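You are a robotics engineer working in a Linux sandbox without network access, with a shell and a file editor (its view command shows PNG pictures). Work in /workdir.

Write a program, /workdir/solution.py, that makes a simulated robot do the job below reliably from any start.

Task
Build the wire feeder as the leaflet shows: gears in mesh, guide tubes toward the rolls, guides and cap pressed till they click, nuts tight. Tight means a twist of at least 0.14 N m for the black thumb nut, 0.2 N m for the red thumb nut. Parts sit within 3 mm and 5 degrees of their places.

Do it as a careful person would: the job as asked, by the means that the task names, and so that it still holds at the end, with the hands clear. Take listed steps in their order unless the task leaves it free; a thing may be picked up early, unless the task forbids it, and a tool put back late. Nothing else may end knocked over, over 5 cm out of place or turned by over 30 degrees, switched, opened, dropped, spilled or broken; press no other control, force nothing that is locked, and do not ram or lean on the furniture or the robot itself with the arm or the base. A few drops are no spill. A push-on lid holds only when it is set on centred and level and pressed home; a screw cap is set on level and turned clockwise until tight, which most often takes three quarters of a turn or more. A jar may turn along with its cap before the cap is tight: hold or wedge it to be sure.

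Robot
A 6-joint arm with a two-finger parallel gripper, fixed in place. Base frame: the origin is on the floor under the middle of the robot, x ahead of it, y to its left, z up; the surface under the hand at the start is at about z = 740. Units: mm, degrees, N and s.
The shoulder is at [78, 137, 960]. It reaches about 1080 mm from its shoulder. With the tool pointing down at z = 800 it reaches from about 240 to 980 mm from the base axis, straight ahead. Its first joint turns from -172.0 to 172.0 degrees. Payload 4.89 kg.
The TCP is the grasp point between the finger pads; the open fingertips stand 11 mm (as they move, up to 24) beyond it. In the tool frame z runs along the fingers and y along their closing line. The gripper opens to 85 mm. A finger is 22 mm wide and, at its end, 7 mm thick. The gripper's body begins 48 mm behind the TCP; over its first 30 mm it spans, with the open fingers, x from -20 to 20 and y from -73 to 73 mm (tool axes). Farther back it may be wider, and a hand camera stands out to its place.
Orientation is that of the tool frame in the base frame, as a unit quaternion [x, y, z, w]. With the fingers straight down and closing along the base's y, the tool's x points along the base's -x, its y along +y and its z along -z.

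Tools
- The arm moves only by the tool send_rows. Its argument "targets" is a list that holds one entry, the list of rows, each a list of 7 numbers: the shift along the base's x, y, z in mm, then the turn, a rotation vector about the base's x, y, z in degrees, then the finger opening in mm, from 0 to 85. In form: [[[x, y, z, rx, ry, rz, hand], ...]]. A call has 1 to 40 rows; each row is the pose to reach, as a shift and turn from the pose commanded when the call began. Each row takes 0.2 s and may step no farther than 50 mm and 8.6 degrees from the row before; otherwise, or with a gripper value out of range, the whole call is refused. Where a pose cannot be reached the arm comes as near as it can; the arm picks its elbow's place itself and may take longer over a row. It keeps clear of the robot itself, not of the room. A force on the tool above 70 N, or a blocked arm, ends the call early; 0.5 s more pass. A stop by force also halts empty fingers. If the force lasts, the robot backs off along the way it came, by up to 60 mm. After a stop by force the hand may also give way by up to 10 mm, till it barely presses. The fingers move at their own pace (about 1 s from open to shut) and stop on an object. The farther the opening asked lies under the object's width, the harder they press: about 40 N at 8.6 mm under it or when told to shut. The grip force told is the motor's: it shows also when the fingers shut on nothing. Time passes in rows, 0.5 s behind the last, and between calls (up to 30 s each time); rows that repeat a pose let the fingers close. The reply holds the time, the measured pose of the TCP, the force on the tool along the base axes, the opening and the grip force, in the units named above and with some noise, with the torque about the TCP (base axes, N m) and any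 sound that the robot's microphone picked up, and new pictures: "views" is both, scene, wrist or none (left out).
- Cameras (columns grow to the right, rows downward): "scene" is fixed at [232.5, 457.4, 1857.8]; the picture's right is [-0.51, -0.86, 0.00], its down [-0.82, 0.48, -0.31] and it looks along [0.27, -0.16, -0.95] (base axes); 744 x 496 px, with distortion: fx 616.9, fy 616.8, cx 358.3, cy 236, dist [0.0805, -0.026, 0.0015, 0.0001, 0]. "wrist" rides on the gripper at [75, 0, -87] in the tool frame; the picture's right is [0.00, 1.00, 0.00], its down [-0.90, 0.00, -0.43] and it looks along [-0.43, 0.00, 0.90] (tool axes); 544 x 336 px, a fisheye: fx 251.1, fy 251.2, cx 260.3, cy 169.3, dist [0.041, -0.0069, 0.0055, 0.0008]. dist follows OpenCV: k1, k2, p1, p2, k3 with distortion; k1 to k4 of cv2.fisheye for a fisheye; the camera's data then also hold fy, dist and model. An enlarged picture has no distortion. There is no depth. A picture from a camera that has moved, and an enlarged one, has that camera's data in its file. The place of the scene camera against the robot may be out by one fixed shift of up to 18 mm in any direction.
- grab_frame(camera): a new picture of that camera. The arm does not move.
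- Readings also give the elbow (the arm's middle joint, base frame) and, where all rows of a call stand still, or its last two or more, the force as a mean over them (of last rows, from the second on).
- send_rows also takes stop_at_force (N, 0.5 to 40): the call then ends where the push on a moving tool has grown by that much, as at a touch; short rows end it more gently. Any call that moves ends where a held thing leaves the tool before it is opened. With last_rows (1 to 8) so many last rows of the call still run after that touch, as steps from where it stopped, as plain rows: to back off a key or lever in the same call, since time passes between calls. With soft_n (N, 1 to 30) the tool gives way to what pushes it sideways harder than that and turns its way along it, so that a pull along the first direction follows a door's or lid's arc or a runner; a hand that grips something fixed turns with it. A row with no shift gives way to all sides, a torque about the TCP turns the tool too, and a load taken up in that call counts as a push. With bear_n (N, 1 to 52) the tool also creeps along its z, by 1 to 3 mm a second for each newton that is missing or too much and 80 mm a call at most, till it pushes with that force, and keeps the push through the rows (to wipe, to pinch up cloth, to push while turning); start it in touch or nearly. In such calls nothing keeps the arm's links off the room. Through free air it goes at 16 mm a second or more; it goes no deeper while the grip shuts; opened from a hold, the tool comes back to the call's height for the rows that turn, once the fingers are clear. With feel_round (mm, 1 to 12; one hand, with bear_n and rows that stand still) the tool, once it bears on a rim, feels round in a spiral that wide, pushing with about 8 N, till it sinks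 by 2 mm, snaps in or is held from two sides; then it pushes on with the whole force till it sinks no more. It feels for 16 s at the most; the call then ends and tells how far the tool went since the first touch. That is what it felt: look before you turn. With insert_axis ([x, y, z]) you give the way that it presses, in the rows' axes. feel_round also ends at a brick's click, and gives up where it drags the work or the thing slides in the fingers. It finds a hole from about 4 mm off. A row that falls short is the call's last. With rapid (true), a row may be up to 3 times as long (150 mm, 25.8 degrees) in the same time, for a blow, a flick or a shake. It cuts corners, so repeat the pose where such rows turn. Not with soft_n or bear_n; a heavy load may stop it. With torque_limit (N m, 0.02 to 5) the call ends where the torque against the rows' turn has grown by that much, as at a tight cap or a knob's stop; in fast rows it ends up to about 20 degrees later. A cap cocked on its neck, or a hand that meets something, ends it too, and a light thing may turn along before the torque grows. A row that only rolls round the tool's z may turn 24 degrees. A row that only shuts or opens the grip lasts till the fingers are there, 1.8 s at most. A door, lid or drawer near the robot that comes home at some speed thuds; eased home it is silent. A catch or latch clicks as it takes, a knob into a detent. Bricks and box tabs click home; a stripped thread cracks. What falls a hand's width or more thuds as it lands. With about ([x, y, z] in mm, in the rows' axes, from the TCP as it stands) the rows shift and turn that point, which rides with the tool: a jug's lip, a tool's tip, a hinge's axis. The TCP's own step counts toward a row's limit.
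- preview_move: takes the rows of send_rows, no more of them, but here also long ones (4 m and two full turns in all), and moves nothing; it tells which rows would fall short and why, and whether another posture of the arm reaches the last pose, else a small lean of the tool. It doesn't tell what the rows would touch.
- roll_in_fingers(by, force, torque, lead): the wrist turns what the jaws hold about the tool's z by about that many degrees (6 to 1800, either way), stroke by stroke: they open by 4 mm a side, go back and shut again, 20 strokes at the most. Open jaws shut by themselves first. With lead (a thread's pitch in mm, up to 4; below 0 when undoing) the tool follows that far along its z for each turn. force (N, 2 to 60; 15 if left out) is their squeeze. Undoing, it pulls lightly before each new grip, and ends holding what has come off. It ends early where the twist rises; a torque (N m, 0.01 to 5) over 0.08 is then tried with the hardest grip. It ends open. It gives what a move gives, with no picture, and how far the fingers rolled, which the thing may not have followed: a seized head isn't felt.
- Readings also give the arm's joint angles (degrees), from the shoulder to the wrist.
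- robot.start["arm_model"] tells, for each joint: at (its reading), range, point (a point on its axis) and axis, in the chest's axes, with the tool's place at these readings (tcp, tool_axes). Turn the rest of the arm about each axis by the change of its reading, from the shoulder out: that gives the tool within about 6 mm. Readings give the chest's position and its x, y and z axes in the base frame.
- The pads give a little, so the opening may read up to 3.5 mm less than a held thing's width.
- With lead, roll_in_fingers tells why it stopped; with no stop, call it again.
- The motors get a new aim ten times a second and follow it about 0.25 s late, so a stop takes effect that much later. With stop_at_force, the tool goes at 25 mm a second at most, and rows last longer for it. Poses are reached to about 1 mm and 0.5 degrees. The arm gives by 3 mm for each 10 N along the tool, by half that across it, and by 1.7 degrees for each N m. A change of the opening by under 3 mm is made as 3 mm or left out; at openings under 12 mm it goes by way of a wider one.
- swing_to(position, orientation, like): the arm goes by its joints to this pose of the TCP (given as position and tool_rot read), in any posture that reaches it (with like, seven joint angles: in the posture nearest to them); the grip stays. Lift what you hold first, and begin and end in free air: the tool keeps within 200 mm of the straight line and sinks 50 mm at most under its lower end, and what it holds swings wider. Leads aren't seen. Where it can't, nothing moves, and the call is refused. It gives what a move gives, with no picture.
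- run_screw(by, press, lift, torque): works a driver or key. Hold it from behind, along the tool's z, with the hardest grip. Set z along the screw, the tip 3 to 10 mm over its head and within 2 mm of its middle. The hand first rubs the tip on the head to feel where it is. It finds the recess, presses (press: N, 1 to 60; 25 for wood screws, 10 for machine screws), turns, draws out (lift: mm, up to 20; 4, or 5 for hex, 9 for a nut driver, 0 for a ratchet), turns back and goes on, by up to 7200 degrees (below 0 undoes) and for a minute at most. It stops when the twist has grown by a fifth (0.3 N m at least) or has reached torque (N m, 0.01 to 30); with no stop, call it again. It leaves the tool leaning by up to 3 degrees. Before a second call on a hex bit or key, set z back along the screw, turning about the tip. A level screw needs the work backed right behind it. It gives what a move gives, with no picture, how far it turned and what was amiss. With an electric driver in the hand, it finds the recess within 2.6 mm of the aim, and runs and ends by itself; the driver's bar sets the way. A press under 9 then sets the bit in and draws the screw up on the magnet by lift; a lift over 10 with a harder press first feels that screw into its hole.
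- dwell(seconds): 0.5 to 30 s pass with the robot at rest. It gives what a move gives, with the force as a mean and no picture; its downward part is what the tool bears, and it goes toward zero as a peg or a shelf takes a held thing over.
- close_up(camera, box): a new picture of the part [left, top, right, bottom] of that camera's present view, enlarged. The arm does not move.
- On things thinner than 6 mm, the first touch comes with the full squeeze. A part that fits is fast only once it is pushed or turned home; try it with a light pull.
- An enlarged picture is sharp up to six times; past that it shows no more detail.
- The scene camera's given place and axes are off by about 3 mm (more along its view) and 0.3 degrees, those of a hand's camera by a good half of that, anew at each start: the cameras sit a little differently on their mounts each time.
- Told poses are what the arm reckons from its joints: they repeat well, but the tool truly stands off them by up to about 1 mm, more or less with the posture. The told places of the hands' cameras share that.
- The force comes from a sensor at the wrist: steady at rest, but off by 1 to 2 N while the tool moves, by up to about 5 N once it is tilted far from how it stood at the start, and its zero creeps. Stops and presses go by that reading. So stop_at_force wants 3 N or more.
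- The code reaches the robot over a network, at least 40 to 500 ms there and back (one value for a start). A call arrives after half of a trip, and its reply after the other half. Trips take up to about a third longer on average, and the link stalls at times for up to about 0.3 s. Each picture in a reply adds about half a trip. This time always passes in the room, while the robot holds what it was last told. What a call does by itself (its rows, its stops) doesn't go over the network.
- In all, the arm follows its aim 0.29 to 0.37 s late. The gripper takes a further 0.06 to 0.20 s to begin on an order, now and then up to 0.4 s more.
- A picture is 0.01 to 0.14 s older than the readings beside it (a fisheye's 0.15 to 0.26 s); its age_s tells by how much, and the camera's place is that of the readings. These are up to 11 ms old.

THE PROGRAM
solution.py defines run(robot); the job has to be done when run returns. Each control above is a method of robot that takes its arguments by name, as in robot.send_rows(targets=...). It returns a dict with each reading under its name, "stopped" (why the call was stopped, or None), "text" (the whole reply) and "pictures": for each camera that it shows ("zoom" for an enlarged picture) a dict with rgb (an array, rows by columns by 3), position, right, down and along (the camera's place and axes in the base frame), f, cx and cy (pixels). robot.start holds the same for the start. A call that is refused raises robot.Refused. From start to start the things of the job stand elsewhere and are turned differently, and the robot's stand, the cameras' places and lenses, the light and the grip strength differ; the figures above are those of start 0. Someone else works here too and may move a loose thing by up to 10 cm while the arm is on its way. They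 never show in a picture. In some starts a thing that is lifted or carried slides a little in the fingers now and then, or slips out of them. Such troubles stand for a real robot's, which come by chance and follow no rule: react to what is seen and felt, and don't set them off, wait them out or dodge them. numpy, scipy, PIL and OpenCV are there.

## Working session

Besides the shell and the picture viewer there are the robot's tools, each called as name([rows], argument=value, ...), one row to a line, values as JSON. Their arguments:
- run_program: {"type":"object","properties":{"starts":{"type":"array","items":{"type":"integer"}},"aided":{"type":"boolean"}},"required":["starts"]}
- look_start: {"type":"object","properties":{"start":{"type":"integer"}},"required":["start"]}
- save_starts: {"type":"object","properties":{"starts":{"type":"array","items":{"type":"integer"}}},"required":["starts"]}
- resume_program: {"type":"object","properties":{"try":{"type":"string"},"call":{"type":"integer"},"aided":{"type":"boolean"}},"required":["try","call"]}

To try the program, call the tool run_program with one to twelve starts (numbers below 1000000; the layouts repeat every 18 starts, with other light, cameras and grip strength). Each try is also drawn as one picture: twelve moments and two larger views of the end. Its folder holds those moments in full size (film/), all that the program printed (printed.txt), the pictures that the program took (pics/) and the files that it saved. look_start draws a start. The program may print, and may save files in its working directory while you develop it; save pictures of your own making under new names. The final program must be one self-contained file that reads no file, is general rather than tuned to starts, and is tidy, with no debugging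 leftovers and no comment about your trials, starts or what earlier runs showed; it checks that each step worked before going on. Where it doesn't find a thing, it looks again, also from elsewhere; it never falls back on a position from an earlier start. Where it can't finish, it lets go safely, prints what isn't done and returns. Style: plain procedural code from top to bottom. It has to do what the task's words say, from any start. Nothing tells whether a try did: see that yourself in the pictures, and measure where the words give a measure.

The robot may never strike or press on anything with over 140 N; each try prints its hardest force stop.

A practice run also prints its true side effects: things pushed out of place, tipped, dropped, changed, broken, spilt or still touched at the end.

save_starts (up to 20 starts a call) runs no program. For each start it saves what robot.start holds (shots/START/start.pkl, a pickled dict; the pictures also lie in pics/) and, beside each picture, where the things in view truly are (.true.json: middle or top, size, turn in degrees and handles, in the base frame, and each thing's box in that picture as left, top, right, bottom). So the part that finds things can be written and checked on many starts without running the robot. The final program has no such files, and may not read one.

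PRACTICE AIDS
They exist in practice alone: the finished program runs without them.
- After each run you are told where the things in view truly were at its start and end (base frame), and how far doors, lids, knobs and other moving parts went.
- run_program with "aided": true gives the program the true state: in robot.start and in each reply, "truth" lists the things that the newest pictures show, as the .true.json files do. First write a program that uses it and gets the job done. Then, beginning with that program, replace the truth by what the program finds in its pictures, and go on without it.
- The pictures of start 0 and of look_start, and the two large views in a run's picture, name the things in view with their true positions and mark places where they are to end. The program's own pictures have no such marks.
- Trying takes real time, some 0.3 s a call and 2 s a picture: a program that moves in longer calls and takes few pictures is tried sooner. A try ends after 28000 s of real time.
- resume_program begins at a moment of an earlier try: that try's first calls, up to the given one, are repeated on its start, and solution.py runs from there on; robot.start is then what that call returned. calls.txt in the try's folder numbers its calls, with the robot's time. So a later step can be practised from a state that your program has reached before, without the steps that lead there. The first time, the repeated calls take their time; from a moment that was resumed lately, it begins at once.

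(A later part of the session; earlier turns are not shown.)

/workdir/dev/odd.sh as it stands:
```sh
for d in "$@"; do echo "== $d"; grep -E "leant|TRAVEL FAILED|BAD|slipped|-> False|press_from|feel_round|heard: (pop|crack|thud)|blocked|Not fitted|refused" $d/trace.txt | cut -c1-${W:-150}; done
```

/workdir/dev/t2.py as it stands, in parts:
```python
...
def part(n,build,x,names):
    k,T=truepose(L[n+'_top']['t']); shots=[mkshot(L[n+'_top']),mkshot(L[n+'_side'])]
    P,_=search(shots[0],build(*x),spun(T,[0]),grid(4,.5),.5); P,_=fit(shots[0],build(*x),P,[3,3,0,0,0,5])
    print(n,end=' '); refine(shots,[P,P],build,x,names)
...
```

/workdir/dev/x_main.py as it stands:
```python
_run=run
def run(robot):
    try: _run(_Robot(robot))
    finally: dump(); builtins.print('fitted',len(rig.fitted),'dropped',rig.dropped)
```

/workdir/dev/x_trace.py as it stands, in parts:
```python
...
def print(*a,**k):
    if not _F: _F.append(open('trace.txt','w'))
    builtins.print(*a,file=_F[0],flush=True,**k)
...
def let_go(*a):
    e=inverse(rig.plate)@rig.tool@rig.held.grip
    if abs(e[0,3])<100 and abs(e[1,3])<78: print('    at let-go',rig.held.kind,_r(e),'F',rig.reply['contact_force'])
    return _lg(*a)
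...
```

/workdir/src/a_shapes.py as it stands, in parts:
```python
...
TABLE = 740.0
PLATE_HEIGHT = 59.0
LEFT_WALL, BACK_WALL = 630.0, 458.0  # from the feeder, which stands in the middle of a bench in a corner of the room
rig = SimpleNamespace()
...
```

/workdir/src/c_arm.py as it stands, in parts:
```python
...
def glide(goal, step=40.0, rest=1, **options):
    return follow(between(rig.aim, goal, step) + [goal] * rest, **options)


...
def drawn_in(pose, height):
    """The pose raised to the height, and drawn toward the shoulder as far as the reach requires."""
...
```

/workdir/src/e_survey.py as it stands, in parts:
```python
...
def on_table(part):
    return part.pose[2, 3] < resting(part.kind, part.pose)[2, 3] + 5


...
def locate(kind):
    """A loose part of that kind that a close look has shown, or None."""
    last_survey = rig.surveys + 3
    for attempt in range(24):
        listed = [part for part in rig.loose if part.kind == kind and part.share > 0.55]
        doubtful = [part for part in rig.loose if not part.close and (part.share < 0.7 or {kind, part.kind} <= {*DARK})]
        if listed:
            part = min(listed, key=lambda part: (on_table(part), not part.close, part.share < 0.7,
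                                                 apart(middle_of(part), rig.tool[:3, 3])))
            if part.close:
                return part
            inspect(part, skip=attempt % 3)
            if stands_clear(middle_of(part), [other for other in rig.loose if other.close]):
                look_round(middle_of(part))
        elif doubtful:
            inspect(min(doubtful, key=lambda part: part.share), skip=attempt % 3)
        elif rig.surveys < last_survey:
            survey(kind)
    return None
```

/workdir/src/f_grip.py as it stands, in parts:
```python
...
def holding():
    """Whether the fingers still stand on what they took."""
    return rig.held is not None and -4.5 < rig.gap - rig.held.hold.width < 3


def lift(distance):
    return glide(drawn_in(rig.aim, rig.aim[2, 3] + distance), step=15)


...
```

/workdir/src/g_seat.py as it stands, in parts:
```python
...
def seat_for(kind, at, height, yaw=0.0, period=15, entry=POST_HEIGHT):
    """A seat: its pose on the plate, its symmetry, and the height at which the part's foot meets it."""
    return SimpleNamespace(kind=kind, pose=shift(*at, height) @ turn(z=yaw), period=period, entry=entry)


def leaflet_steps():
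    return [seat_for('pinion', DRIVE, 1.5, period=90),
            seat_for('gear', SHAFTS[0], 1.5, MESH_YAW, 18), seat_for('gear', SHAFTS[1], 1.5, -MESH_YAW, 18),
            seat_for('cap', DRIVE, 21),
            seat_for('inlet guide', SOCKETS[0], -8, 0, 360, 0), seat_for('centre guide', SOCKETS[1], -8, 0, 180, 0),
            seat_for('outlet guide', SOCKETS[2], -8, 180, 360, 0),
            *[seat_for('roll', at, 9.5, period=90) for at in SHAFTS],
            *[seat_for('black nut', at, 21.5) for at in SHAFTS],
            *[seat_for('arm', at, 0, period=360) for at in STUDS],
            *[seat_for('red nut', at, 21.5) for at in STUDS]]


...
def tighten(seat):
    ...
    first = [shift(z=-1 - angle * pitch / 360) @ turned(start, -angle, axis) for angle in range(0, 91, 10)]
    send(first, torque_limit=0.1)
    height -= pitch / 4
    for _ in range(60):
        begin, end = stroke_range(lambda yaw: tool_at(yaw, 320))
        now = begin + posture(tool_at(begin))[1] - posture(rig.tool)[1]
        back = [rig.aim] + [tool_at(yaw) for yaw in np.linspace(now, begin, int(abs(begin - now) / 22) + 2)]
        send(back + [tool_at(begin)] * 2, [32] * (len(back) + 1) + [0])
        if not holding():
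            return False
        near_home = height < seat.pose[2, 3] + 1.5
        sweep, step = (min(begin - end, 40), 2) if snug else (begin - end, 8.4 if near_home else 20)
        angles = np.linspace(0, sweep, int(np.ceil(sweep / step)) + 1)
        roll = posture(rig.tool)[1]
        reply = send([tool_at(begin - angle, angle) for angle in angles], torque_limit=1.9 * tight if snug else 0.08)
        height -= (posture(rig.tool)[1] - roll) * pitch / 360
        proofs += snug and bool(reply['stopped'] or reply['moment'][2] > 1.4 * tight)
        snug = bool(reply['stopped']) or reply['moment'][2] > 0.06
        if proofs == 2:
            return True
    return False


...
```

```bash
cd /workdir && python3 - <<'EOF'
import re,glob,numpy as np,collections
D=collections.defaultdict(list); H=collections.defaultdict(list)
for f in glob.glob('runs/033*/trace.txt')+glob.glob('runs/028*/trace.txt'):
    for l in open(f):
        m=re.match(r'\s+at let-go ([a-z ]+) P\((\S+) (\S+) (\S+)\|(\S+) (\S+) (\S+)\)',l)
        if m: v=list(map(float,m.groups()[1:])); D[m[1]+(' L' if v[0]<-10 else ' R' if v[0]>10 else '')].append(v)
        m=re.match(r'\s+seat ([a-z ]+) P\((\S+) (\S+) (\S+)\|(\S+) (\S+) (\S+)\) share (\S+)',l)
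        if m: H[m[1]].append(list(map(float,m.groups()[1:])))
np.set_printoptions(precision=2,suppress=True,linewidth=200)
for k,v in sorted(D.items()): v=np.array(v); print(k,len(v),np.median(v[:,:3],0),v[:,:3].std(0))
for k,v in sorted(H.items()): v=np.array(v); print(k,len(v),'high',np.percentile(v[:,2],[0,50,95,100]),'share',np.percentile(v[:,6],[0,5,50]))
EOF
```

```text
arm L 20 [-29.8   34.5   -0.35] [0.25 0.48 0.39]
arm R 20 [30.1  34.75 -0.4 ] [0.24 0.5  0.36]
black nut L 20 [-30.3 -31.3  25.6] [0.43 0.26 0.57]
black nut R 20 [ 30.   -31.2   25.55] [0.23 0.35 0.66]
cap 23 [ -0.6 -43.8  17.8] [0.63 0.4  4.64]
centre guide 23 [  0.  -11.9  -8.6] [0.36 0.58 1.13]
gear L 24 [-30.3  -31.     1.55] [0.26 0.21 0.32]
gear R 24 [ 30.4  -30.85   1.3 ] [0.21 0.23 0.31]
inlet guide L 22 [-78.2  -11.8   -8.55] [0.31 0.5  0.41]
outlet guide R 20 [ 77.9 -12.   -8.2] [0.26 0.46 0.4 ]
pinion 24 [ -0.35 -43.7    1.45] [0.42 0.18 0.38]
red nut L 20 [-30.15  33.35  25.5 ] [0.31 0.4  0.64]
red nut R 20 [29.7 33.2 25.1] [0.3  0.32 0.44]
roll L 20 [-30.05 -30.95   9.4 ] [0.37 0.27 0.4 ]
roll R 20 [ 29.85 -31.     9.35] [0.29 0.26 0.29]
arm 42 high [-0.1  0.8  1.4  1.6] share [0.51 0.61 0.77]
black nut 44 high [0.8 1.5 2.6 2.9] share [0.72 0.76 0.89]
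cap 23 high [0.3  1.   1.69 1.8 ] share [0.81 0.81 0.86]
centre guide 24 high [-0.6   0.35  0.7   3.5 ] share [0.4  0.5  0.96]
gear 48 high [-0.5  0.5  0.9  1.3] share [0.72 0.74 0.85]
inlet guide 22 high [-0.2   0.5   0.99  2.  ] share [0.61 0.64 0.76]
outlet guide 20 high [0.1  0.65 1.02 1.4 ] share [0.87 0.93 0.96]
pinion 24 high [-0.2   0.5   1.37  1.5 ] share [0.82 0.83 0.9 ]
red nut 40 high [-0.4  0.5  1.   1.2] share [0.85 0.88 0.95]
roll 40 high [-0.7   0.1   0.71  1.  ] share [0.75 0.9  0.96]
```

```bash
cd /workdir && for s in 21 37 49 54 8; do echo == $s; grep -B2 -A3 "pick  -> False" runs/033_start$s/trace.txt | grep -v "assemble\|install" | cut -c1-175; done
```

```text
== 21
#195 t442  locate (outlet guide) -> <kind=outlet guide pose=P(686.8 157.2 747.9|89.4 -12.4 -12.4) share=0.81 close=True> 
#195 t442  plan_moving  -> (<width=12 risk=0.00>,P(684.3 135.0 739.1|0.0 0.0 20.0)) 
#197 t449  pick  -> False 
#197 t449  locate (outlet guide) -> <kind=outlet guide pose=P(674.9 114.3 747.9|-89.4 12.2 -12.2) share=0.81 close=True> 
#197 t449  plan_moving  -> (<width=12 risk=0.00>,P(684.3 135.0 739.1|0.0 0.0 0.0)) 
#203 t466  pick  -> True 
== 37
#334 t734  locate (black nut) -> <kind=black nut pose=P(737.0 71.1 738.2|0.0 0.0 0.0) share=0.67 close=True> 
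#337 t742  pick  -> False 
#339 t745   inspect (<kind=black nut pose=P(465.2 -7.6 738.2|0.0 0.0 0.0) share=0.90 close=False>) -> None 
#339 t745  locate (black nut) -> <kind=black nut pose=P(466.3 -8.3 738.2|0.0 0.0 0.0) share=0.76 close=True> 
#344 t756  pick  -> True 
== 49
#142 t316  set_down  -> True 
#142 t316  locate (inlet guide) -> <kind=inlet guide pose=P(714.7 445.7 739.0|-0.0 -0.0 -160.0) share=1.00 close=True> 
#144 t319  pick  -> False 
#146 t321   inspect (<kind=inlet guide pose=P(714.7 445.7 739.0|-0.0 -0.0 -160.0) share=1.00 close=False>) -> None 
#146 t321  locate (inlet guide) -> <kind=inlet guide pose=P(718.4 437.9 739.0|-0.0 -0.0 -164.9) share=0.82 close=True> 
#151 t332  pick  -> True 
--
#197 t427  locate (outlet guide) -> <kind=outlet guide pose=P(534.8 469.6 747.8|68.8 -70.0 -70.0) share=0.83 close=True> cpu8
#197 t427  plan_moving  -> (<width=12 risk=0.00>,P(514.7 465.3 739.0|-0.0 -0.0 -160.0)) 
#200 t438  pick  -> False 
#200 t438  locate (outlet guide) -> <kind=outlet guide pose=P(490.6 470.3 747.8|-68.6 70.3 -70.3) share=0.83 close=True> 
#200 t438  plan_moving  -> (<width=12 risk=0.00>,P(514.7 465.3 739.0|0.0 0.0 -80.0)) 
   #206 send_rows {} [-204.1 -136.7 0.4] F [-3.1, 0.1, -1.4] M [0.01, -0.13, 0.0] gap 0.0 | stopped in row 4: the held thing left the tool
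#206 t454  pick  -> False 
The outlet guide slipped out of the fingers.
#211 t468   look_round  -> None cpu11
#213 t477   search_feeder  -> None 
== 54
#275 t551  locate (black nut) -> <kind=black nut pose=P(441.3 346.2 739.8|0.0 0.0 0.0) share=0.56 close=True> 
#277 t556  pick  -> False 
#279 t560   inspect (<kind=black nut pose=P(615.8 41.1 739.8|0.0 0.0 0.0) share=0.96 close=False>) -> None 
#279 t560  locate (black nut) -> <kind=black nut pose=P(615.4 40.8 739.8|0.0 0.0 0.0) share=0.97 close=True> 
#284 t568  pick  -> True 
== 8
#54 t128  locate (gear) -> <kind=gear pose=P(549.3 437.4 738.8|0.0 0.0 5.2) share=0.99 close=True> 
   #59 send_rows {} [-172.6 -74.8 7.7] F [0.6, -0.3, -0.2] M [0.05, 0.06, -0.03] gap 0.0 | stopped in row 4: the held thing left the tool
#59 t138  pick  -> False 
The gear slipped out of the fingers.
#64 t151   look_round  -> None cpu13
#66 t160   search_feeder  -> None 
--
#191 t370  locate (outlet guide) -> <kind=outlet guide pose=P(421.4 660.4 747.6|90.0 -3.0 -3.0) share=0.80 close=True> 
#191 t370  plan_moving  -> (<width=12 risk=0.00>,P(425.5 644.9 738.8|0.0 0.0 80.0)) 
#193 t376  pick  -> False 
#193 t376  locate (outlet guide) -> <kind=outlet guide pose=P(417.5 616.9 747.6|-90.0 3.2 -3.2) share=0.80 close=True> 
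#193 t376  plan_moving  -> (<width=44 risk=0.00>,P(442.4 630.8 747.6|-83.7 -39.0 39.0)) 
#198 t386  pick  -> True 
```

```bash
cd /workdir && python3 - <<'EOF'
def sub(f,a,b,n=1):
    s=open(f).read(); assert s.count(a)>=1,(f,a); open(f,'w').write(s.replace(a,b) if n==0 else s.replace(a,b,n))
sub('src/a_shapes.py','PLATE_HEIGHT = 59.0','PLATE_HEIGHT = 58.3')
sub('src/e_survey.py','(on_table(part), not part.close, part.share < 0.7,','(on_table(part), part.share < 0.7, not part.close,')
sub('src/g_seat.py',"seat_for('black nut', at, 21.5)","seat_for('black nut', at, 22.3)")
sub('src/f_grip.py','''    return glide(drawn_in(rig.aim, rig.aim[2, 3] + distance), step=15)
''','''    return glide(drawn_in(rig.aim, rig.aim[2, 3] + distance), step=15, stop_at_force=25)
''')
sub('src/f_grip.py','''    if not holding():
        rig.misses.append(tool)
        let_go()
        return False
    rig.loose = [other for other in rig.loose if other is not part]
    lift(32)
    return holding()
''','''    if not holding() or (lift(32)['stopped'] and holding()):
        rig.misses.append(tool)
        let_go()
        return False
    rig.loose = [other for other in rig.loose if other is not part]
    return holding()
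''')
EOF
grep -h "held thing left" runs/0{28,33}*/trace.txt | cut -c1-150; python3 dev/build.py dev/x_trace.py dev/x_main.py
```

```text
   #104 send_rows {} [-79.8 -184.6 1.0] F [-0.2, -0.5, -0.6] M [0.09, -0.07, -0.01] gap 0.0 | stopped in row 4: the held thing left the tool
   #120 send_rows {} [-269.5 50.6 70.6] F [0.4, -0.6, -0.1] M [0.1, 0.1, -0.02] gap 0.0 | stopped in row 7: the held thing left the tool
    TRAVEL FAILED 1 calls; from P(655.1 524.3 825.5|127.4 127.1 -0.0) to P(562.3 242.6 866.3|-0.1 179.9 -0.4) at P(625.6 434.6 868.7|-92.0 -154.4 -0.4
   #190 send_rows {} [-364.0 -193.5 20.8] F [1.2, 0.3, -0.4] M [0.01, 0.09, 0.14] gap 0.0 | stopped in row 13: the held thing left the tool
    TRAVEL FAILED 1 calls; from P(413.3 667.4 797.8|128.6 -74.5 53.3) to P(432.5 628.2 818.7|-119.9 84.0 50.1) at P(432.0 629.1 818.2|-121.5 84.9 47.5
   #253 send_rows {} [36.2 -42.6 71.1] F [-0.3, 0.0, -0.9] M [-0.03, -0.03, -0.02] gap 0.0 | heard: thud / stopped in row 6: the held thing left the t
    TRAVEL FAILED 1 calls; from P(463.4 214.5 795.4|-103.1 147.6 0.0) to P(592.3 284.8 864.5|125.2 -129.2 -0.2) at P(580.7 278.1 868.4|122.8 -131.3 -0
   #206 send_rows {} [-204.1 -136.7 0.4] F [-3.1, 0.1, -1.4] M [0.01, -0.13, 0.0] gap 0.0 | stopped in row 4: the held thing left the tool
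   #233 send_rows {} [-49.6 -81.0 111.7] F [-1.0, -0.7, -0.1] M [0.09, -0.13, 0.0] gap 0.0 | heard: thud / stopped in row 19: the held thing left the 
    TRAVEL FAILED 1 calls; from P(513.0 465.2 825.6|179.4 14.8 -0.0) to P(662.3 187.7 866.4|0.1 179.6 -0.2) at P(593.6 315.1 909.5|124.0 -130.5 -0.2) 
   #59 send_rows {} [-172.6 -74.8 7.7] F [0.6, -0.3, -0.2] M [0.05, 0.06, -0.03] gap 0.0 | stopped in row 4: the held thing left the tool
   #222 send_rows {} [-83.6 -78.8 111.1] F [0.2, -0.4, 0.1] M [0.09, 0.02, 0.01] gap 0.0 | heard: thud / stopped in row 12: the held thing left the to
    TRAVEL FAILED 1 calls; from P(426.1 643.6 825.4|103.7 147.1 -0.0) to P(611.4 186.4 866.2|0.3 -179.9 0.4) at P(545.7 348.2 908.9|-38.7 -175.7 -0.2)
```

run_program(starts=[16,52,57,60,63,65,66,68,71,62,72,59])

```text
start 16: the program ran to its end; ended at 1164 s after 480 calls; force stops 0; side effects: none; picture: runs/035_start16/film.png
truly, at the start (base frame, mm): black pinion middle [497.0, 417.0, 750.0], turned 15.0 degrees; cream gear middle [604.0, 704.0, 750.0], turned 61.0 degrees; steel feed roll middle [736.0, -279.0, 746.0], turned -81.0 degrees; green pressure arm middle [610.0, 8.0, 753.0], turned -132.0 degrees; cream gear middle [488.0, 177.0, 750.0], turned 88.0 degrees; steel feed roll middle [454.0, -224.0, 746.0], turned 72.0 degrees; green pressure arm middle [489.0, 79.0, 753.0], turned -114.0 degrees; black thumb nut middle [537.0, -103.0, 748.0], turned -159.0 degrees; red thumb nut middle [697.0, -214.0, 748.0], turned -158.0 degrees; black thumb nut middle [654.0, -97.0, 748.0], turned -25.0 degrees; red thumb nut middle [705.0, -128.0, 748.0], turned 93.0 degrees; white inlet guide middle [820.0, 455.0, 749.0], turned -60.0 degrees;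 blue centre guide middle [690.0, 501.0, 749.0], turned -38.0 degrees; brass outlet guide middle [614.0, 542.0, 749.0], turned -165.0 degrees; yellow shaft cap middle [439.0, 294.0, 747.0], turned -12.0 degrees; wire feeder body middle [625.0, 192.0, 783.0], turned -90.0 degrees
truly, at the end (base frame, mm): black pinion middle [580.0, 215.0, 810.0], turned 0.0 degrees; cream gear middle [593.0, 185.0, 810.0], turned 28.0 degrees; steel feed roll middle [593.0, 186.0, 814.0], turned -62.0 degrees; green pressure arm middle [650.0, 244.0, 811.0], turned -88.0 degrees; cream gear middle [593.0, 245.0, 810.0], turned 133.0 degrees; steel feed roll middle [594.0, 245.0, 814.0], turned 133.0 degrees; green pressure arm middle [650.0, 185.0, 811.0], turned -90.0 degrees; black thumb nut middle [593.0, 185.0, 829.0], turned -33.0 degrees; red thumb nut middle [658.0, 185.0, 828.0], turned 87.0 degrees; black thumb nut middle [593.0, 245.0, 829.0], turned -79.0 degrees; red thumb nut middle [658.0, 245.0, 828.0], turned -34.0 degrees; white inlet guide middle [612.0, 282.0, 812.0], turned -91.0 degrees; blue centre guide middle [612.0, 215.0, 812.0], turned 90.0 degrees; brass outlet guide middle [612.0, 148.0, 812.0], turned -90.0 degrees; yellow shaft cap middle [581.0, 215.0, 827.0], turned -28.0 degrees; wire feeder body middle [625.0, 192.0, 783.0], turned -90.0 degrees
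fitted 15 dropped set()

start 52: the program ran to its end; ended at 1199 s after 478 calls; force stops 0; side effects: none; picture: runs/035_start52/film.png
truly, at the start (base frame, mm): black pinion middle [497.0, 417.0, 750.0], turned 15.0 degrees; cream gear middle [604.0, 704.0, 750.0], turned 61.0 degrees; steel feed roll middle [736.0, -279.0, 746.0], turned -81.0 degrees; green pressure arm middle [610.0, 8.0, 753.0], turned -132.0 degrees; cream gear middle [488.0, 177.0, 750.0], turned 88.0 degrees; steel feed roll middle [454.0, -224.0, 746.0], turned 72.0 degrees; green pressure arm middle [489.0, 79.0, 753.0], turned -114.0 degrees; black thumb nut middle [537.0, -103.0, 748.0], turned -159.0 degrees; red thumb nut middle [697.0, -214.0, 748.0], turned -158.0 degrees; black thumb nut middle [654.0, -97.0, 748.0], turned -25.0 degrees; red thumb nut middle [705.0, -128.0, 748.0], turned 93.0 degrees; white inlet guide middle [820.0, 455.0, 749.0], turned -60.0 degrees; blue centre guide middle [690.0, 501.0, 749.0], turned -38.0 degrees; brass outlet guide middle [614.0, 542.0, 749.0], turned -165.0 degrees; yellow shaft cap middle [439.0, 294.0, 747.0], turned -12.0 degrees; wire feeder body middle [625.0, 192.0, 783.0], turned -90.0 degrees
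truly, at the end (base frame, mm): black pinion middle [581.0, 215.0, 810.0], turned -2.0 degrees; cream gear middle [593.0, 185.0, 810.0], turned 30.0 degrees; steel feed roll middle [593.0, 185.0, 814.0], turned -61.0 degrees; green pressure arm middle [651.0, 185.0, 811.0], turned -90.0 degrees; cream gear middle [594.0, 245.0, 810.0], turned 135.0 degrees; steel feed roll middle [594.0, 244.0, 814.0], turned 135.0 degrees; green pressure arm middle [650.0, 245.0, 811.0], turned -90.0 degrees; black thumb nut middle [593.0, 185.0, 829.0], turned 175.0 degrees; red thumb nut middle [658.0, 185.0, 828.0], turned 19.0 degrees; black thumb nut middle [594.0, 245.0, 829.0], turned -86.0 degrees; red thumb nut middle [658.0, 245.0, 828.0], turned -32.0 degrees; white inlet guide middle [612.0, 282.0, 812.0], turned -91.0 degrees; blue centre guide middle [612.0, 215.0, 812.0], turned 90.0 degrees; brass outlet guide middle [612.0, 148.0, 812.0], turned -90.0 degrees; yellow shaft cap middle [581.0, 215.0, 827.0], turned -25.0 degrees; wire feeder body middle [625.0, 192.0, 783.0], turned -90.0 degrees
fitted 15 dropped set()

start 57: the program ran to its end; ended at 1586 s after 545 calls; force stops 0; side effects: none; picture: runs/035_start57/film.png
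truly, at the start (base frame, mm): black pinion middle [917.0, 149.0, 750.0], turned 148.0 degrees; cream gear middle [768.0, 10.0, 750.0], turned 37.0 degrees; steel feed roll middle [802.0, -654.0, 746.0], turned 13.0 degrees; green pressure arm middle [738.0, -399.0, 753.0], turned 31.0 degrees; cream gear middle [800.0, 130.0, 750.0], turned -81.0 degrees; steel feed roll middle [887.0, -383.0, 746.0], turned -10.0 degrees; green pressure arm middle [527.0, -315.0, 753.0], turned -173.0 degrees; black thumb nut middle [602.0, -326.0, 748.0], turned -24.0 degrees; red thumb nut middle [685.0, -512.0, 748.0], turned -69.0 degrees; black thumb nut middle [557.0, -610.0, 748.0], turned -23.0 degrees; red thumb nut middle [627.0, -428.0, 748.0], turned 157.0 degrees; white inlet guide middle [803.0, 212.0, 749.0], turned -173.0 degrees; blue centre guide middle [620.0, 224.0, 749.0], turned 171.0 degrees; brass outlet guide middle [691.0, 133.0, 749.0], turned 164.0 degrees; yellow shaft cap middle [778.0, 341.0, 747.0], turned -8.0 degrees; wire feeder body middle [725.0, -208.0, 783.0], turned -90.0 degrees
truly, at the end (base frame, mm): black pinion middle [681.0, -185.0, 810.0], turned 91.0 degrees; cream gear middle [694.0, -155.0, 810.0], turned -11.0 degrees; steel feed roll middle [694.0, -215.0, 814.0], turned 46.0 degrees; green pressure arm middle [751.0, -215.0, 811.0], turned -91.0 degrees; cream gear middle [694.0, -215.0, 810.0], turned -134.0 degrees; steel feed roll middle [694.0, -154.0, 814.0], turned -11.0 degrees; green pressure arm middle [750.0, -155.0, 811.0], turned -90.0 degrees; black thumb nut middle [694.0, -155.0, 829.0], turned 40.0 degrees; red thumb nut middle [758.0, -215.0, 828.0], turned 65.0 degrees; black thumb nut middle [693.0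, -215.0, 829.0], turned -76.0 degrees; red thumb nut middle [758.0, -155.0, 828.0], turned -40.0 degrees; white inlet guide middle [712.0, -118.0, 812.0], turned -91.0 degrees; blue centre guide middle [712.0, -185.0, 812.0], turned 90.0 degrees; brass outlet guide middle [712.0, -252.0, 812.0], turned -90.0 degrees; yellow shaft cap middle [681.0, -185.0, 827.0], turned -53.0 degrees; wire feeder body middle [725.0, -208.0, 783.0], turned -90.0 degrees
fitted 15 dropped set()

start 60: the program ran to its end; ended at 1111 s after 492 calls; force stops 0; side effects: none; picture: runs/035_start60/film.png
truly, at the start (base frame, mm): black pinion middle [776.0, 529.0, 750.0], turned -48.0 degrees; cream gear middle [749.0, 605.0, 750.0], turned -28.0 degrees; steel feed roll middle [907.0, 213.0, 746.0], turned 41.0 degrees; green pressure arm middle [513.0, 220.0, 753.0], turned 93.0 degrees; cream gear middle [563.0, 487.0, 750.0], turned 79.0 degrees; steel feed roll middle [830.0, 126.0, 746.0], turned 155.0 degrees; green pressure arm middle [723.0, 81.0, 753.0], turned 150.0 degrees; black thumb nut middle [658.0, 140.0, 748.0], turned 7.0 degrees; red thumb nut middle [667.0, -119.0, 748.0], turned -75.0 degrees; black thumb nut middle [954.0, -31.0, 748.0], turned -130.0 degrees; red thumb nut middle [708.0, -39.0, 748.0], turned -37.0 degrees; white inlet guide middle [648.0, 313.0, 749.0], turned -107.0 degrees; blue centre guide middle [692.0, 473.0, 749.0], turned -158.0 degrees; brass outlet guide middle [689.0, 708.0, 749.0], turned 117.0 degrees; yellow shaft cap middle [583.0, 381.0, 747.0], turned 48.0 degrees; wire feeder body middle [775.0, 292.0, 783.0], turned -90.0 degrees
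truly, at the end (base frame, mm): black pinion middle [730.0, 315.0, 810.0], turned -90.0 degrees; cream gear middle [743.0, 345.0, 810.0], turned -47.0 degrees; steel feed roll middle [743.0, 345.0, 814.0], turned 133.0 degrees; green pressure arm middle [800.0, 285.0, 811.0], turned -90.0 degrees; cream gear middle [743.0, 285.0, 810.0], turned 46.0 degrees; steel feed roll middle [743.0, 285.0, 814.0], turned 136.0 degrees; green pressure arm middle [800.0, 344.0, 811.0], turned -88.0 degrees; black thumb nut middle [743.0, 345.0, 829.0], turned -80.0 degrees; red thumb nut middle [808.0, 285.0, 828.0], turned 161.0 degrees; black thumb nut middle [743.0, 285.0, 829.0], turned -153.0 degrees; red thumb nut middle [808.0, 345.0, 828.0], turned -158.0 degrees; white inlet guide middle [762.0, 382.0, 812.0], turned -91.0 degrees; blue centre guide middle [762.0, 315.0, 812.0], turned 89.0 degrees; brass outlet guide middle [762.0, 248.0, 812.0], turned -90.0 degrees; yellow shaft cap middle [730.0, 315.0, 827.0], turned 48.0 degrees; wire feeder body middle [774.0, 292.0, 783.0], turned -90.0 degrees
fitted 15 dropped set()

start 63: the program ran to its end; ended at 1049 s after 469 calls; force stops 0; side effects: none; picture: runs/035_start63/film.png
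truly, at the start (base frame, mm): black pinion middle [853.0, 343.0, 750.0], turned 143.0 degrees; cream gear middle [643.0, 509.0, 750.0], turned -6.0 degrees; steel feed roll middle [507.0, 152.0, 746.0], turned -118.0 degrees; green pressure arm middle [864.0, -138.0, 753.0], turned -85.0 degrees; cream gear middle [577.0, 416.0, 750.0], turned 168.0 degrees; steel feed roll middle [853.0, 199.0, 746.0], turned -110.0 degrees; green pressure arm middle [913.0, 73.0, 753.0], turned -11.0 degrees; black thumb nut middle [639.0, -6.0, 748.0], turned 149.0 degrees; red thumb nut middle [636.0, 127.0, 748.0], turned -57.0 degrees; black thumb nut middle [689.0, -67.0, 748.0], turned 81.0 degrees; red thumb nut middle [733.0, -150.0, 748.0], turned 151.0 degrees; white inlet guide middle [675.0, 579.0, 749.0], turned -133.0 degrees; blue centre guide middle [771.0, 746.0, 749.0], turned -78.0 degrees; brass outlet guide middle [754.0, 638.0, 749.0], turned -138.0 degrees; yellow shaft cap middle [861.0, 575.0, 747.0], turned -137.0 degrees; wire feeder body middle [725.0, 292.0, 783.0], turned -90.0 degrees
truly, at the end (base frame, mm): black pinion middle [681.0, 315.0, 810.0], turned 180.0 degrees; cream gear middle [693.0, 285.0, 810.0], turned -44.0 degrees; steel feed roll middle [693.0, 285.0, 814.0], turned -44.0 degrees; green pressure arm middle [750.0, 285.0, 811.0], turned -90.0 degrees; cream gear middle [693.0, 345.0, 810.0], turned 153.0 degrees; steel feed roll middle [693.0, 345.0, 814.0], turned -27.0 degrees; green pressure arm middle [750.0, 344.0, 811.0], turned -87.0 degrees; black thumb nut middle [693.0, 345.0, 829.0], turned 78.0 degrees; red thumb nut middle [758.0, 345.0, 828.0], turned 167.0 degrees; black thumb nut middle [693.0, 285.0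, 829.0], turned 58.0 degrees; red thumb nut middle [758.0, 285.0, 828.0], turned 26.0 degrees; white inlet guide middle [712.0, 382.0, 812.0], turned -92.0 degrees; blue centre guide middle [712.0, 315.0, 812.0], turned 90.0 degrees; brass outlet guide middle [712.0, 248.0, 812.0], turned -90.0 degrees; yellow shaft cap middle [680.0, 315.0, 827.0], turned -151.0 degrees; wire feeder body middle [724.0, 292.0, 783.0], turned -90.0 degrees
fitted 15 dropped set()

start 65: the program ran to its end; ended at 1189 s after 475 calls; force stops 0; side effects: none; picture: runs/035_start65/film.png
truly, at the start (base frame, mm): black pinion middle [497.0, 139.0, 750.0], turned 148.0 degrees; cream gear middle [508.0, 550.0, 750.0], turned 9.0 degrees; steel feed roll middle [557.0, -77.0, 746.0], turned 48.0 degrees; green pressure arm middle [726.0, 34.0, 753.0], turned 7.0 degrees; cream gear middle [448.0, 227.0, 750.0], turned -108.0 degrees; steel feed roll middle [632.0, -275.0, 746.0], turned 90.0 degrees; green pressure arm middle [668.0, -137.0, 753.0], turned -13.0 degrees; black thumb nut middle [649.0, 89.0, 748.0], turned -3.0 degrees; red thumb nut middle [488.0, -136.0, 748.0], turned -81.0 degrees; black thumb nut middle [842.0, 64.0, 748.0], turned -91.0 degrees; red thumb nut middle [476.0, -79.0, 748.0], turned -108.0 degrees; white inlet guide middle [698.0, 616.0, 749.0], turned 45.0 degrees; blue centre guide middle [643.0, 440.0, 749.0], turned 161.0 degrees; brass outlet guide middle [532.0, 757.0, 749.0], turned -21.0 degrees; yellow shaft cap middle [672.0, 678.0, 747.0], turned -111.0 degrees; wire feeder body middle [625.0, 242.0, 783.0], turned -90.0 degrees
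truly, at the end (base frame, mm): black pinion middle [580.0, 265.0, 810.0], turned 180.0 degrees; cream gear middle [593.0, 235.0, 810.0], turned -45.0 degrees; steel feed roll middle [593.0, 295.0, 814.0], turned 153.0 degrees; green pressure arm middle [650.0, 295.0, 811.0], turned -89.0 degrees; cream gear middle [593.0, 295.0, 810.0], turned -118.0 degrees; steel feed roll middle [593.0, 235.0, 814.0], turned 135.0 degrees; green pressure arm middle [650.0, 235.0, 811.0], turned -89.0 degrees; black thumb nut middle [593.0, 295.0, 829.0], turned -63.0 degrees; red thumb nut middle [658.0, 235.0, 828.0], turned 165.0 degrees; black thumb nut middle [593.0, 235.0, 829.0], turned -131.0 degrees; red thumb nut middle [658.0, 295.0, 828.0], turned 145.0 degrees; white inlet guide middle [611.0, 332.0, 812.0], turned -91.0 degrees; blue centre guide middle [612.0, 265.0, 812.0], turned 90.0 degrees; brass outlet guide middle [612.0, 198.0, 812.0], turned -90.0 degrees; yellow shaft cap middle [580.0, 265.0, 827.0], turned -126.0 degrees; wire feeder body middle [624.0, 242.0, 783.0], turned -90.0 degrees
fitted 15 dropped set()

start 66: the program ran to its end; ended at 1370 s after 562 calls; force stops 0; side effects: none; picture: runs/035_start66/film.png
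truly, at the start (base frame, mm): black pinion middle [874.0, 524.0, 750.0], turned 161.0 degrees; cream gear middle [519.0, 171.0, 750.0], turned -44.0 degrees; steel feed roll middle [607.0, -144.0, 746.0], turned 41.0 degrees; green pressure arm middle [738.0, -69.0, 753.0], turned 72.0 degrees; cream gear middle [744.0, 347.0, 750.0], turned 131.0 degrees; steel feed roll middle [828.0, -49.0, 746.0], turned -113.0 degrees; green pressure arm middle [724.0, -158.0, 753.0], turned 61.0 degrees; black thumb nut middle [832.0, -181.0, 748.0], turned 138.0 degrees; red thumb nut middle [705.0, -228.0, 748.0], turned 122.0 degrees; black thumb nut middle [852.0, 71.0, 748.0], turned 57.0 degrees; red thumb nut middle [620.0, -228.0, 748.0], turned 1.0 degrees; white inlet guide middle [669.0, 354.0, 749.0], turned 145.0 degrees; blue centre guide middle [694.0, 479.0, 749.0], turned -143.0 degrees; brass outlet guide middle [839.0, 349.0, 749.0], turned -151.0 degrees; yellow shaft cap middle [750.0, 603.0, 747.0], turned -133.0 degrees; wire feeder body middle [725.0, 142.0, 783.0], turned -90.0 degrees
truly, at the end (base frame, mm): black pinion middle [681.0, 164.0, 810.0], turned -180.0 degrees; cream gear middle [693.0, 135.0, 810.0], turned -44.0 degrees; steel feed roll middle [693.0, 134.0, 814.0], turned 136.0 degrees; green pressure arm middle [750.0, 195.0, 811.0], turned -90.0 degrees; cream gear middle [693.0, 195.0, 810.0], turned 132.0 degrees; steel feed roll middle [693.0, 195.0, 814.0], turned -138.0 degrees; green pressure arm middle [750.0, 135.0, 811.0], turned -90.0 degrees; black thumb nut middle [693.0, 135.0, 829.0], turned 69.0 degrees; red thumb nut middle [758.0, 195.0, 828.0], turned 6.0 degrees; black thumb nut middle [693.0, 195.0,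 829.0], turned 2.0 degrees; red thumb nut middle [758.0, 135.0, 828.0], turned -121.0 degrees; white inlet guide middle [712.0, 232.0, 812.0], turned -91.0 degrees; blue centre guide middle [712.0, 165.0, 812.0], turned 90.0 degrees; brass outlet guide middle [712.0, 98.0, 812.0], turned -91.0 degrees; yellow shaft cap middle [680.0, 165.0, 827.0], turned -165.0 degrees; wire feeder body middle [724.0, 142.0, 783.0], turned -90.0 degrees
fitted 15 dropped {'roll', 'cap'}

start 68: the program ran to its end; ended at 1254 s after 510 calls; force stops 0; side effects: none; picture: runs/035_start68/film.png
truly, at the start (base frame, mm): black pinion middle [516.0, 570.0, 750.0], turned 160.0 degrees; cream gear middle [361.0, 432.0, 750.0], turned -31.0 degrees; steel feed roll middle [395.0, 46.0, 746.0], turned 5.0 degrees; green pressure arm middle [560.0, -70.0, 753.0], turned 170.0 degrees; cream gear middle [769.0, 623.0, 750.0], turned 89.0 degrees; steel feed roll middle [483.0, 214.0, 746.0], turned 157.0 degrees; green pressure arm middle [829.0, -45.0, 753.0], turned 75.0 degrees; black thumb nut middle [539.0, 73.0, 748.0], turned -65.0 degrees; red thumb nut middle [591.0, 40.0, 748.0], turned -127.0 degrees; black thumb nut middle [547.0, -233.0, 748.0], turned -93.0 degrees; red thumb nut middle [503.0, -159.0, 748.0], turned 44.0 degrees; white inlet guide middle [606.0, 453.0, 749.0], turned 32.0 degrees; blue centre guide middle [746.0, 355.0, 749.0], turned -177.0 degrees; brass outlet guide middle [658.0, 524.0, 749.0], turned 78.0 degrees; yellow shaft cap middle [455.0, 606.0, 747.0], turned -32.0 degrees; black spacer ring middle [585.0, -590.0, 746.0], turned -90.0 degrees
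truly, at the end (base frame, mm): black pinion middle [580.0, 265.0, 810.0], turned 176.0 degrees; cream gear middle [593.0, 295.0, 810.0], turned -41.0 degrees; steel feed roll middle [593.0, 235.0, 814.0], turned 46.0 degrees; green pressure arm middle [650.0, 295.0, 811.0], turned -89.0 degrees; cream gear middle [593.0, 235.0, 810.0], turned 46.0 degrees; steel feed roll middle [593.0, 295.0, 814.0], turned -133.0 degrees; green pressure arm middle [650.0, 235.0, 811.0], turned -90.0 degrees; black thumb nut middle [593.0, 295.0, 829.0], turned -137.0 degrees; red thumb nut middle [658.0, 295.0, 828.0], turned 106.0 degrees; black thumb nut middle [593.0, 235.0, 829.0], turned -88.0 degrees; red thumb nut middle [658.0, 235.0, 828.0], turned -65.0 degrees; white inlet guide middle [611.0, 332.0, 812.0], turned -91.0 degrees; blue centre guide middle [612.0, 265.0, 812.0], turned 89.0 degrees; brass outlet guide middle [612.0, 198.0, 812.0], turned -90.0 degrees; yellow shaft cap middle [580.0, 265.0, 827.0], turned -91.0 degrees; wire feeder body middle [624.0, 242.0, 783.0], turned -90.0 degrees
fitted 15 dropped set()

start 71: the program ran to its end; ended at 1316 s after 535 calls; force stops 0; side effects: none; picture: runs/035_start71/film.png
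truly, at the start (base frame, mm): black pinion middle [588.0, 507.0, 750.0], turned -58.0 degrees; cream gear middle [688.0, 351.0, 750.0], turned -61.0 degrees; steel feed roll middle [439.0, 51.0, 746.0], turned 17.0 degrees; green pressure arm middle [768.0, -88.0, 753.0], turned -108.0 degrees; cream gear middle [430.0, 135.0, 750.0], turned -84.0 degrees; steel feed roll middle [546.0, -112.0, 746.0], turned -23.0 degrees; green pressure arm middle [513.0, -299.0, 753.0], turned -1.0 degrees; black thumb nut middle [497.0, -190.0, 748.0], turned -143.0 degrees; red thumb nut middle [622.0, -35.0, 748.0], turned -108.0 degrees; black thumb nut middle [618.0, -182.0, 748.0], turned -163.0 degrees; red thumb nut middle [351.0, -278.0, 748.0], turned 13.0 degrees; white inlet guide middle [692.0, 544.0, 749.0], turned -57.0 degrees; blue centre guide middle [508.0, 321.0, 749.0], turned -46.0 degrees; brass outlet guide middle [657.0, 654.0, 749.0], turned -137.0 degrees; yellow shaft cap middle [629.0, 340.0, 747.0], turned -149.0 degrees
truly, at the end (base frame, mm): black pinion middle [530.0, 165.0, 810.0], turned -88.0 degrees; cream gear middle [543.0, 135.0, 810.0], turned -64.0 degrees; steel feed roll middle [542.0, 195.0, 814.0], turned 44.0 degrees; green pressure arm middle [599.0, 195.0, 811.0], turned -90.0 degrees; cream gear middle [543.0, 195.0, 810.0], turned -46.0 degrees; steel feed roll middle [543.0, 135.0, 814.0], turned 26.0 degrees; green pressure arm middle [600.0, 134.0, 811.0], turned -88.0 degrees; black thumb nut middle [543.0, 135.0, 829.0], turned 166.0 degrees; red thumb nut middle [608.0, 195.0, 828.0], turned 154.0 degrees; black thumb nut middle [543.0, 195.0, 829.0], turned 143.0 degrees; red thumb nut middle [608.0, 135.0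, 828.0], turned -80.0 degrees; white inlet guide middle [561.0, 232.0, 812.0], turned -91.0 degrees; blue centre guide middle [562.0, 165.0, 812.0], turned -90.0 degrees; brass outlet guide middle [562.0, 98.0, 812.0], turned -90.0 degrees; yellow shaft cap middle [530.0, 165.0, 827.0], turned -164.0 degrees; wire feeder body middle [574.0, 142.0, 783.0], turned -90.0 degrees
fitted 15 dropped {'arm'}

start 62: the program ran to its end; ended at 1135 s after 469 calls; force stops 0; side effects: none; picture: runs/035_start62/film.png
truly, at the start (base frame, mm): black pinion middle [462.0, 291.0, 750.0], turned -43.0 degrees; cream gear middle [719.0, 631.0, 750.0], turned 40.0 degrees; steel feed roll middle [755.0, 225.0, 746.0], turned 175.0 degrees; green pressure arm middle [436.0, 181.0, 753.0], turned 53.0 degrees; cream gear middle [549.0, 438.0, 750.0], turned -85.0 degrees; steel feed roll middle [439.0, -142.0, 746.0], turned 119.0 degrees; green pressure arm middle [744.0, 98.0, 753.0], turned 166.0 degrees; black thumb nut middle [628.0, -259.0, 748.0], turned 145.0 degrees; red thumb nut middle [529.0, -218.0, 748.0], turned -70.0 degrees; black thumb nut middle [812.0, -72.0, 748.0], turned 134.0 degrees; red thumb nut middle [573.0, -47.0, 748.0], turned 28.0 degrees; white inlet guide middle [684.0, 450.0, 749.0], turned 147.0 degrees; blue centre guide middle [623.0, 418.0, 749.0], turned 180.0 degrees; brass outlet guide middle [430.0, 638.0, 749.0], turned 176.0 degrees; yellow shaft cap middle [416.0, 430.0, 747.0], turned -96.0 degrees
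truly, at the end (base frame, mm): black pinion middle [581.0, 265.0, 810.0], turned 2.0 degrees; cream gear middle [593.0, 235.0, 810.0], turned 28.0 degrees; steel feed roll middle [594.0, 295.0, 814.0], turned -118.0 degrees; green pressure arm middle [650.0, 295.0, 811.0], turned -90.0 degrees; cream gear middle [594.0, 295.0, 810.0], turned -119.0 degrees; steel feed roll middle [594.0, 235.0, 814.0], turned -152.0 degrees; green pressure arm middle [650.0, 235.0, 811.0], turned -90.0 degrees; black thumb nut middle [593.0, 235.0, 829.0], turned 135.0 degrees; red thumb nut middle [658.0, 235.0, 828.0], turned 180.0 degrees; black thumb nut middle [593.0, 295.0, 829.0], turned 62.0 degrees; red thumb nut middle [658.0, 295.0, 828.0], turned -93.0 degrees; white inlet guide middle [612.0, 332.0, 812.0], turned -91.0 degrees; blue centre guide middle [612.0, 265.0, 812.0], turned 90.0 degrees; brass outlet guide middle [612.0, 198.0, 812.0], turned -90.0 degrees; yellow shaft cap middle [581.0, 265.0, 827.0], turned -111.0 degrees; wire feeder body middle [625.0, 242.0, 783.0], turned -90.0 degrees
fitted 15 dropped set()

start 72: the program ran to its end; ended at 1259 s after 518 calls; force stops 0; side effects: none; picture: runs/035_start72/film.png
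truly, at the start (base frame, mm): black pinion middle [804.0, 604.0, 750.0], turned 52.0 degrees; cream gear middle [620.0, 616.0, 750.0], turned -106.0 degrees; steel feed roll middle [608.0, -204.0, 746.0], turned -121.0 degrees; green pressure arm middle [421.0, 332.0, 753.0], turned 131.0 degrees; cream gear middle [738.0, 672.0, 750.0], turned 175.0 degrees; steel feed roll middle [709.0, 233.0, 746.0], turned 50.0 degrees; green pressure arm middle [461.0, -26.0, 753.0], turned -45.0 degrees; black thumb nut middle [615.0, 40.0, 748.0], turned 142.0 degrees; red thumb nut middle [536.0, 123.0, 748.0], turned 148.0 degrees; black thumb nut middle [541.0, -76.0, 748.0], turned 150.0 degrees; red thumb nut middle [420.0, 86.0, 748.0], turned 170.0 degrees; white inlet guide middle [433.0, 441.0, 749.0], turned 125.0 degrees; blue centre guide middle [459.0, 692.0, 749.0], turned -159.0 degrees; brass outlet guide middle [596.0, 489.0, 749.0], turned 119.0 degrees; yellow shaft cap middle [521.0, 460.0, 747.0], turned -13.0 degrees; wire feeder body middle [575.0, 292.0, 783.0], turned -90.0 degrees
truly, at the end (base frame, mm): black pinion middle [530.0, 315.0, 810.0], turned 91.0 degrees; cream gear middle [543.0, 345.0, 810.0], turned -119.0 degrees; steel feed roll middle [544.0, 285.0, 814.0], turned -44.0 degrees; green pressure arm middle [600.0, 345.0, 811.0], turned -89.0 degrees; cream gear middle [543.0, 285.0, 810.0], turned 136.0 degrees; steel feed roll middle [543.0, 345.0, 814.0], turned 151.0 degrees; green pressure arm middle [600.0, 285.0, 811.0], turned -89.0 degrees; black thumb nut middle [543.0, 345.0, 829.0], turned 73.0 degrees; red thumb nut middle [608.0, 345.0, 828.0], turned 14.0 degrees; black thumb nut middle [543.0, 285.0, 829.0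], turned 142.0 degrees; red thumb nut middle [608.0, 285.0, 828.0], turned 31.0 degrees; white inlet guide middle [562.0, 382.0, 812.0], turned -91.0 degrees; blue centre guide middle [562.0, 315.0, 812.0], turned 91.0 degrees; brass outlet guide middle [562.0, 248.0, 812.0], turned -90.0 degrees; yellow shaft cap middle [530.0, 315.0, 827.0], turned -28.0 degrees; wire feeder body middle [574.0, 292.0, 783.0], turned -90.0 degrees
fitted 15 dropped set()

start 59: the program ran to its end; ended at 1340 s after 509 calls; force stops 0; side effects: none; picture: runs/035_start59/film.png
truly, at the start (base frame, mm): black pinion middle [827.0, 533.0, 750.0], turned -84.0 degrees; cream gear middle [582.0, 492.0, 750.0], turned 156.0 degrees; steel feed roll middle [635.0, -101.0, 746.0], turned -110.0 degrees; green pressure arm middle [600.0, -277.0, 753.0], turned -97.0 degrees; cream gear middle [745.0, 385.0, 750.0], turned 19.0 degrees; steel feed roll middle [408.0, -149.0, 746.0], turned 180.0 degrees; green pressure arm middle [543.0, -166.0, 753.0], turned 90.0 degrees; black thumb nut middle [794.0, -104.0, 748.0], turned 141.0 degrees; red thumb nut middle [464.0, 214.0, 748.0], turned -180.0 degrees; black thumb nut middle [419.0, 0.0, 748.0], turned 3.0 degrees; red thumb nut middle [369.0, -36.0, 748.0], turned 87.0 degrees; white inlet guide middle [532.0, 652.0, 749.0], turned -116.0 degrees; blue centre guide middle [657.0, 540.0, 749.0], turned 116.0 degrees; brass outlet guide middle [710.0, 618.0, 749.0], turned 10.0 degrees; yellow shaft cap middle [686.0, 384.0, 747.0], turned -32.0 degrees; wire feeder body middle [625.0, 192.0, 783.0], turned -90.0 degrees
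truly, at the end (base frame, mm): black pinion middle [580.0, 215.0, 810.0], turned -90.0 degrees; cream gear middle [593.0, 185.0, 810.0], turned 136.0 degrees; steel feed roll middle [593.0, 245.0, 814.0], turned -46.0 degrees; green pressure arm middle [650.0, 185.0, 811.0], turned -90.0 degrees; cream gear middle [593.0, 245.0, 810.0], turned 44.0 degrees; steel feed roll middle [593.0, 185.0, 814.0], turned -134.0 degrees; green pressure arm middle [650.0, 245.0, 811.0], turned -89.0 degrees; black thumb nut middle [593.0, 185.0, 829.0], turned 119.0 degrees; red thumb nut middle [658.0, 185.0, 828.0], turned 33.0 degrees; black thumb nut middle [593.0, 245.0, 829.0], turned -70.0 degrees; red thumb nut middle [658.0, 245.0, 828.0], turned -15.0 degrees; white inlet guide middle [612.0, 282.0, 812.0], turned -91.0 degrees; blue centre guide middle [612.0, 215.0, 812.0], turned 90.0 degrees; brass outlet guide middle [612.0, 148.0, 812.0], turned -90.0 degrees; yellow shaft cap middle [580.0, 215.0, 827.0], turned -48.0 degrees; wire feeder body middle [624.0, 192.0, 783.0], turned -90.0 degrees
fitted 15 dropped set()
```

```bash
cd /workdir; W=170 bash dev/odd.sh runs/035* | grep -v feel_round; grep -c feel_round runs/035*/trace.txt | cut -d: -f2 | tr '\n' ' '; grep -h "install  -> " runs/035*/trace.txt | wc -l; grep -h "heard: snap" runs/035*/trace.txt | wc -l
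```

```text
== runs/035_start16
== runs/035_start52
== runs/035_start57
#201 t498  pick  -> False 
#204 t508  pick  -> False 
#207 t518  pick  -> False 
#210 t528  pick  -> False 
#213 t538  pick  -> False 
#216 t548  pick  -> False 
#219 t558  pick  -> False 
#222 t568  pick  -> False 
#224 t574  pick  -> False 
#226 t579  pick  -> False 
#228 t585  pick  -> False 
== runs/035_start59
#37 t114  pick  -> False 
== runs/035_start60
#54 t134  pick  -> False 
== runs/035_start62
== runs/035_start63
== runs/035_start65
#256 t549  pick  -> False 
== runs/035_start66
#70 t164  pick  -> False 
    TRAVEL FAILED 1 calls; from P(751.0 599.7 801.0|-102.0 -132.9 -13.4) to P(625.6 562.1 800.8|-102.2 -132.9 -13.2) at P(637.3 565.2 800.8|-102.2 -133.0 -13.4) reach 156
#116 t252  set_down  -> False 
The cap slipped out of the fingers.
    TRAVEL FAILED 1 calls; from P(607.7 -144.2 796.7|29.5 177.6 -0.0) to P(694.2 134.9 865.1|-110.1 142.2 -0.2) at P(591.2 -71.7 838.5|8.8 -179.7 0.2) reach 264 roll -75 
#299 t622  install  -> False 
The roll slipped out of the fingers.
== runs/035_start68
#106 t232  pick  -> False 
== runs/035_start71
    TRAVEL FAILED 1 calls; from P(513.8 -288.4 801.0|-126.2 128.4 0.0) to P(609.0 135.4 869.7|0.2 179.9 0.5) at P(600.9 103.0 909.2|-10.1 179.6 0.4) reach 214 roll 0 stop
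#417 t939  install  -> False 
The arm slipped out of the fingers.
== runs/035_start72
1 1 1 1 1 1 2 2 0 0 4 2 182
48
```

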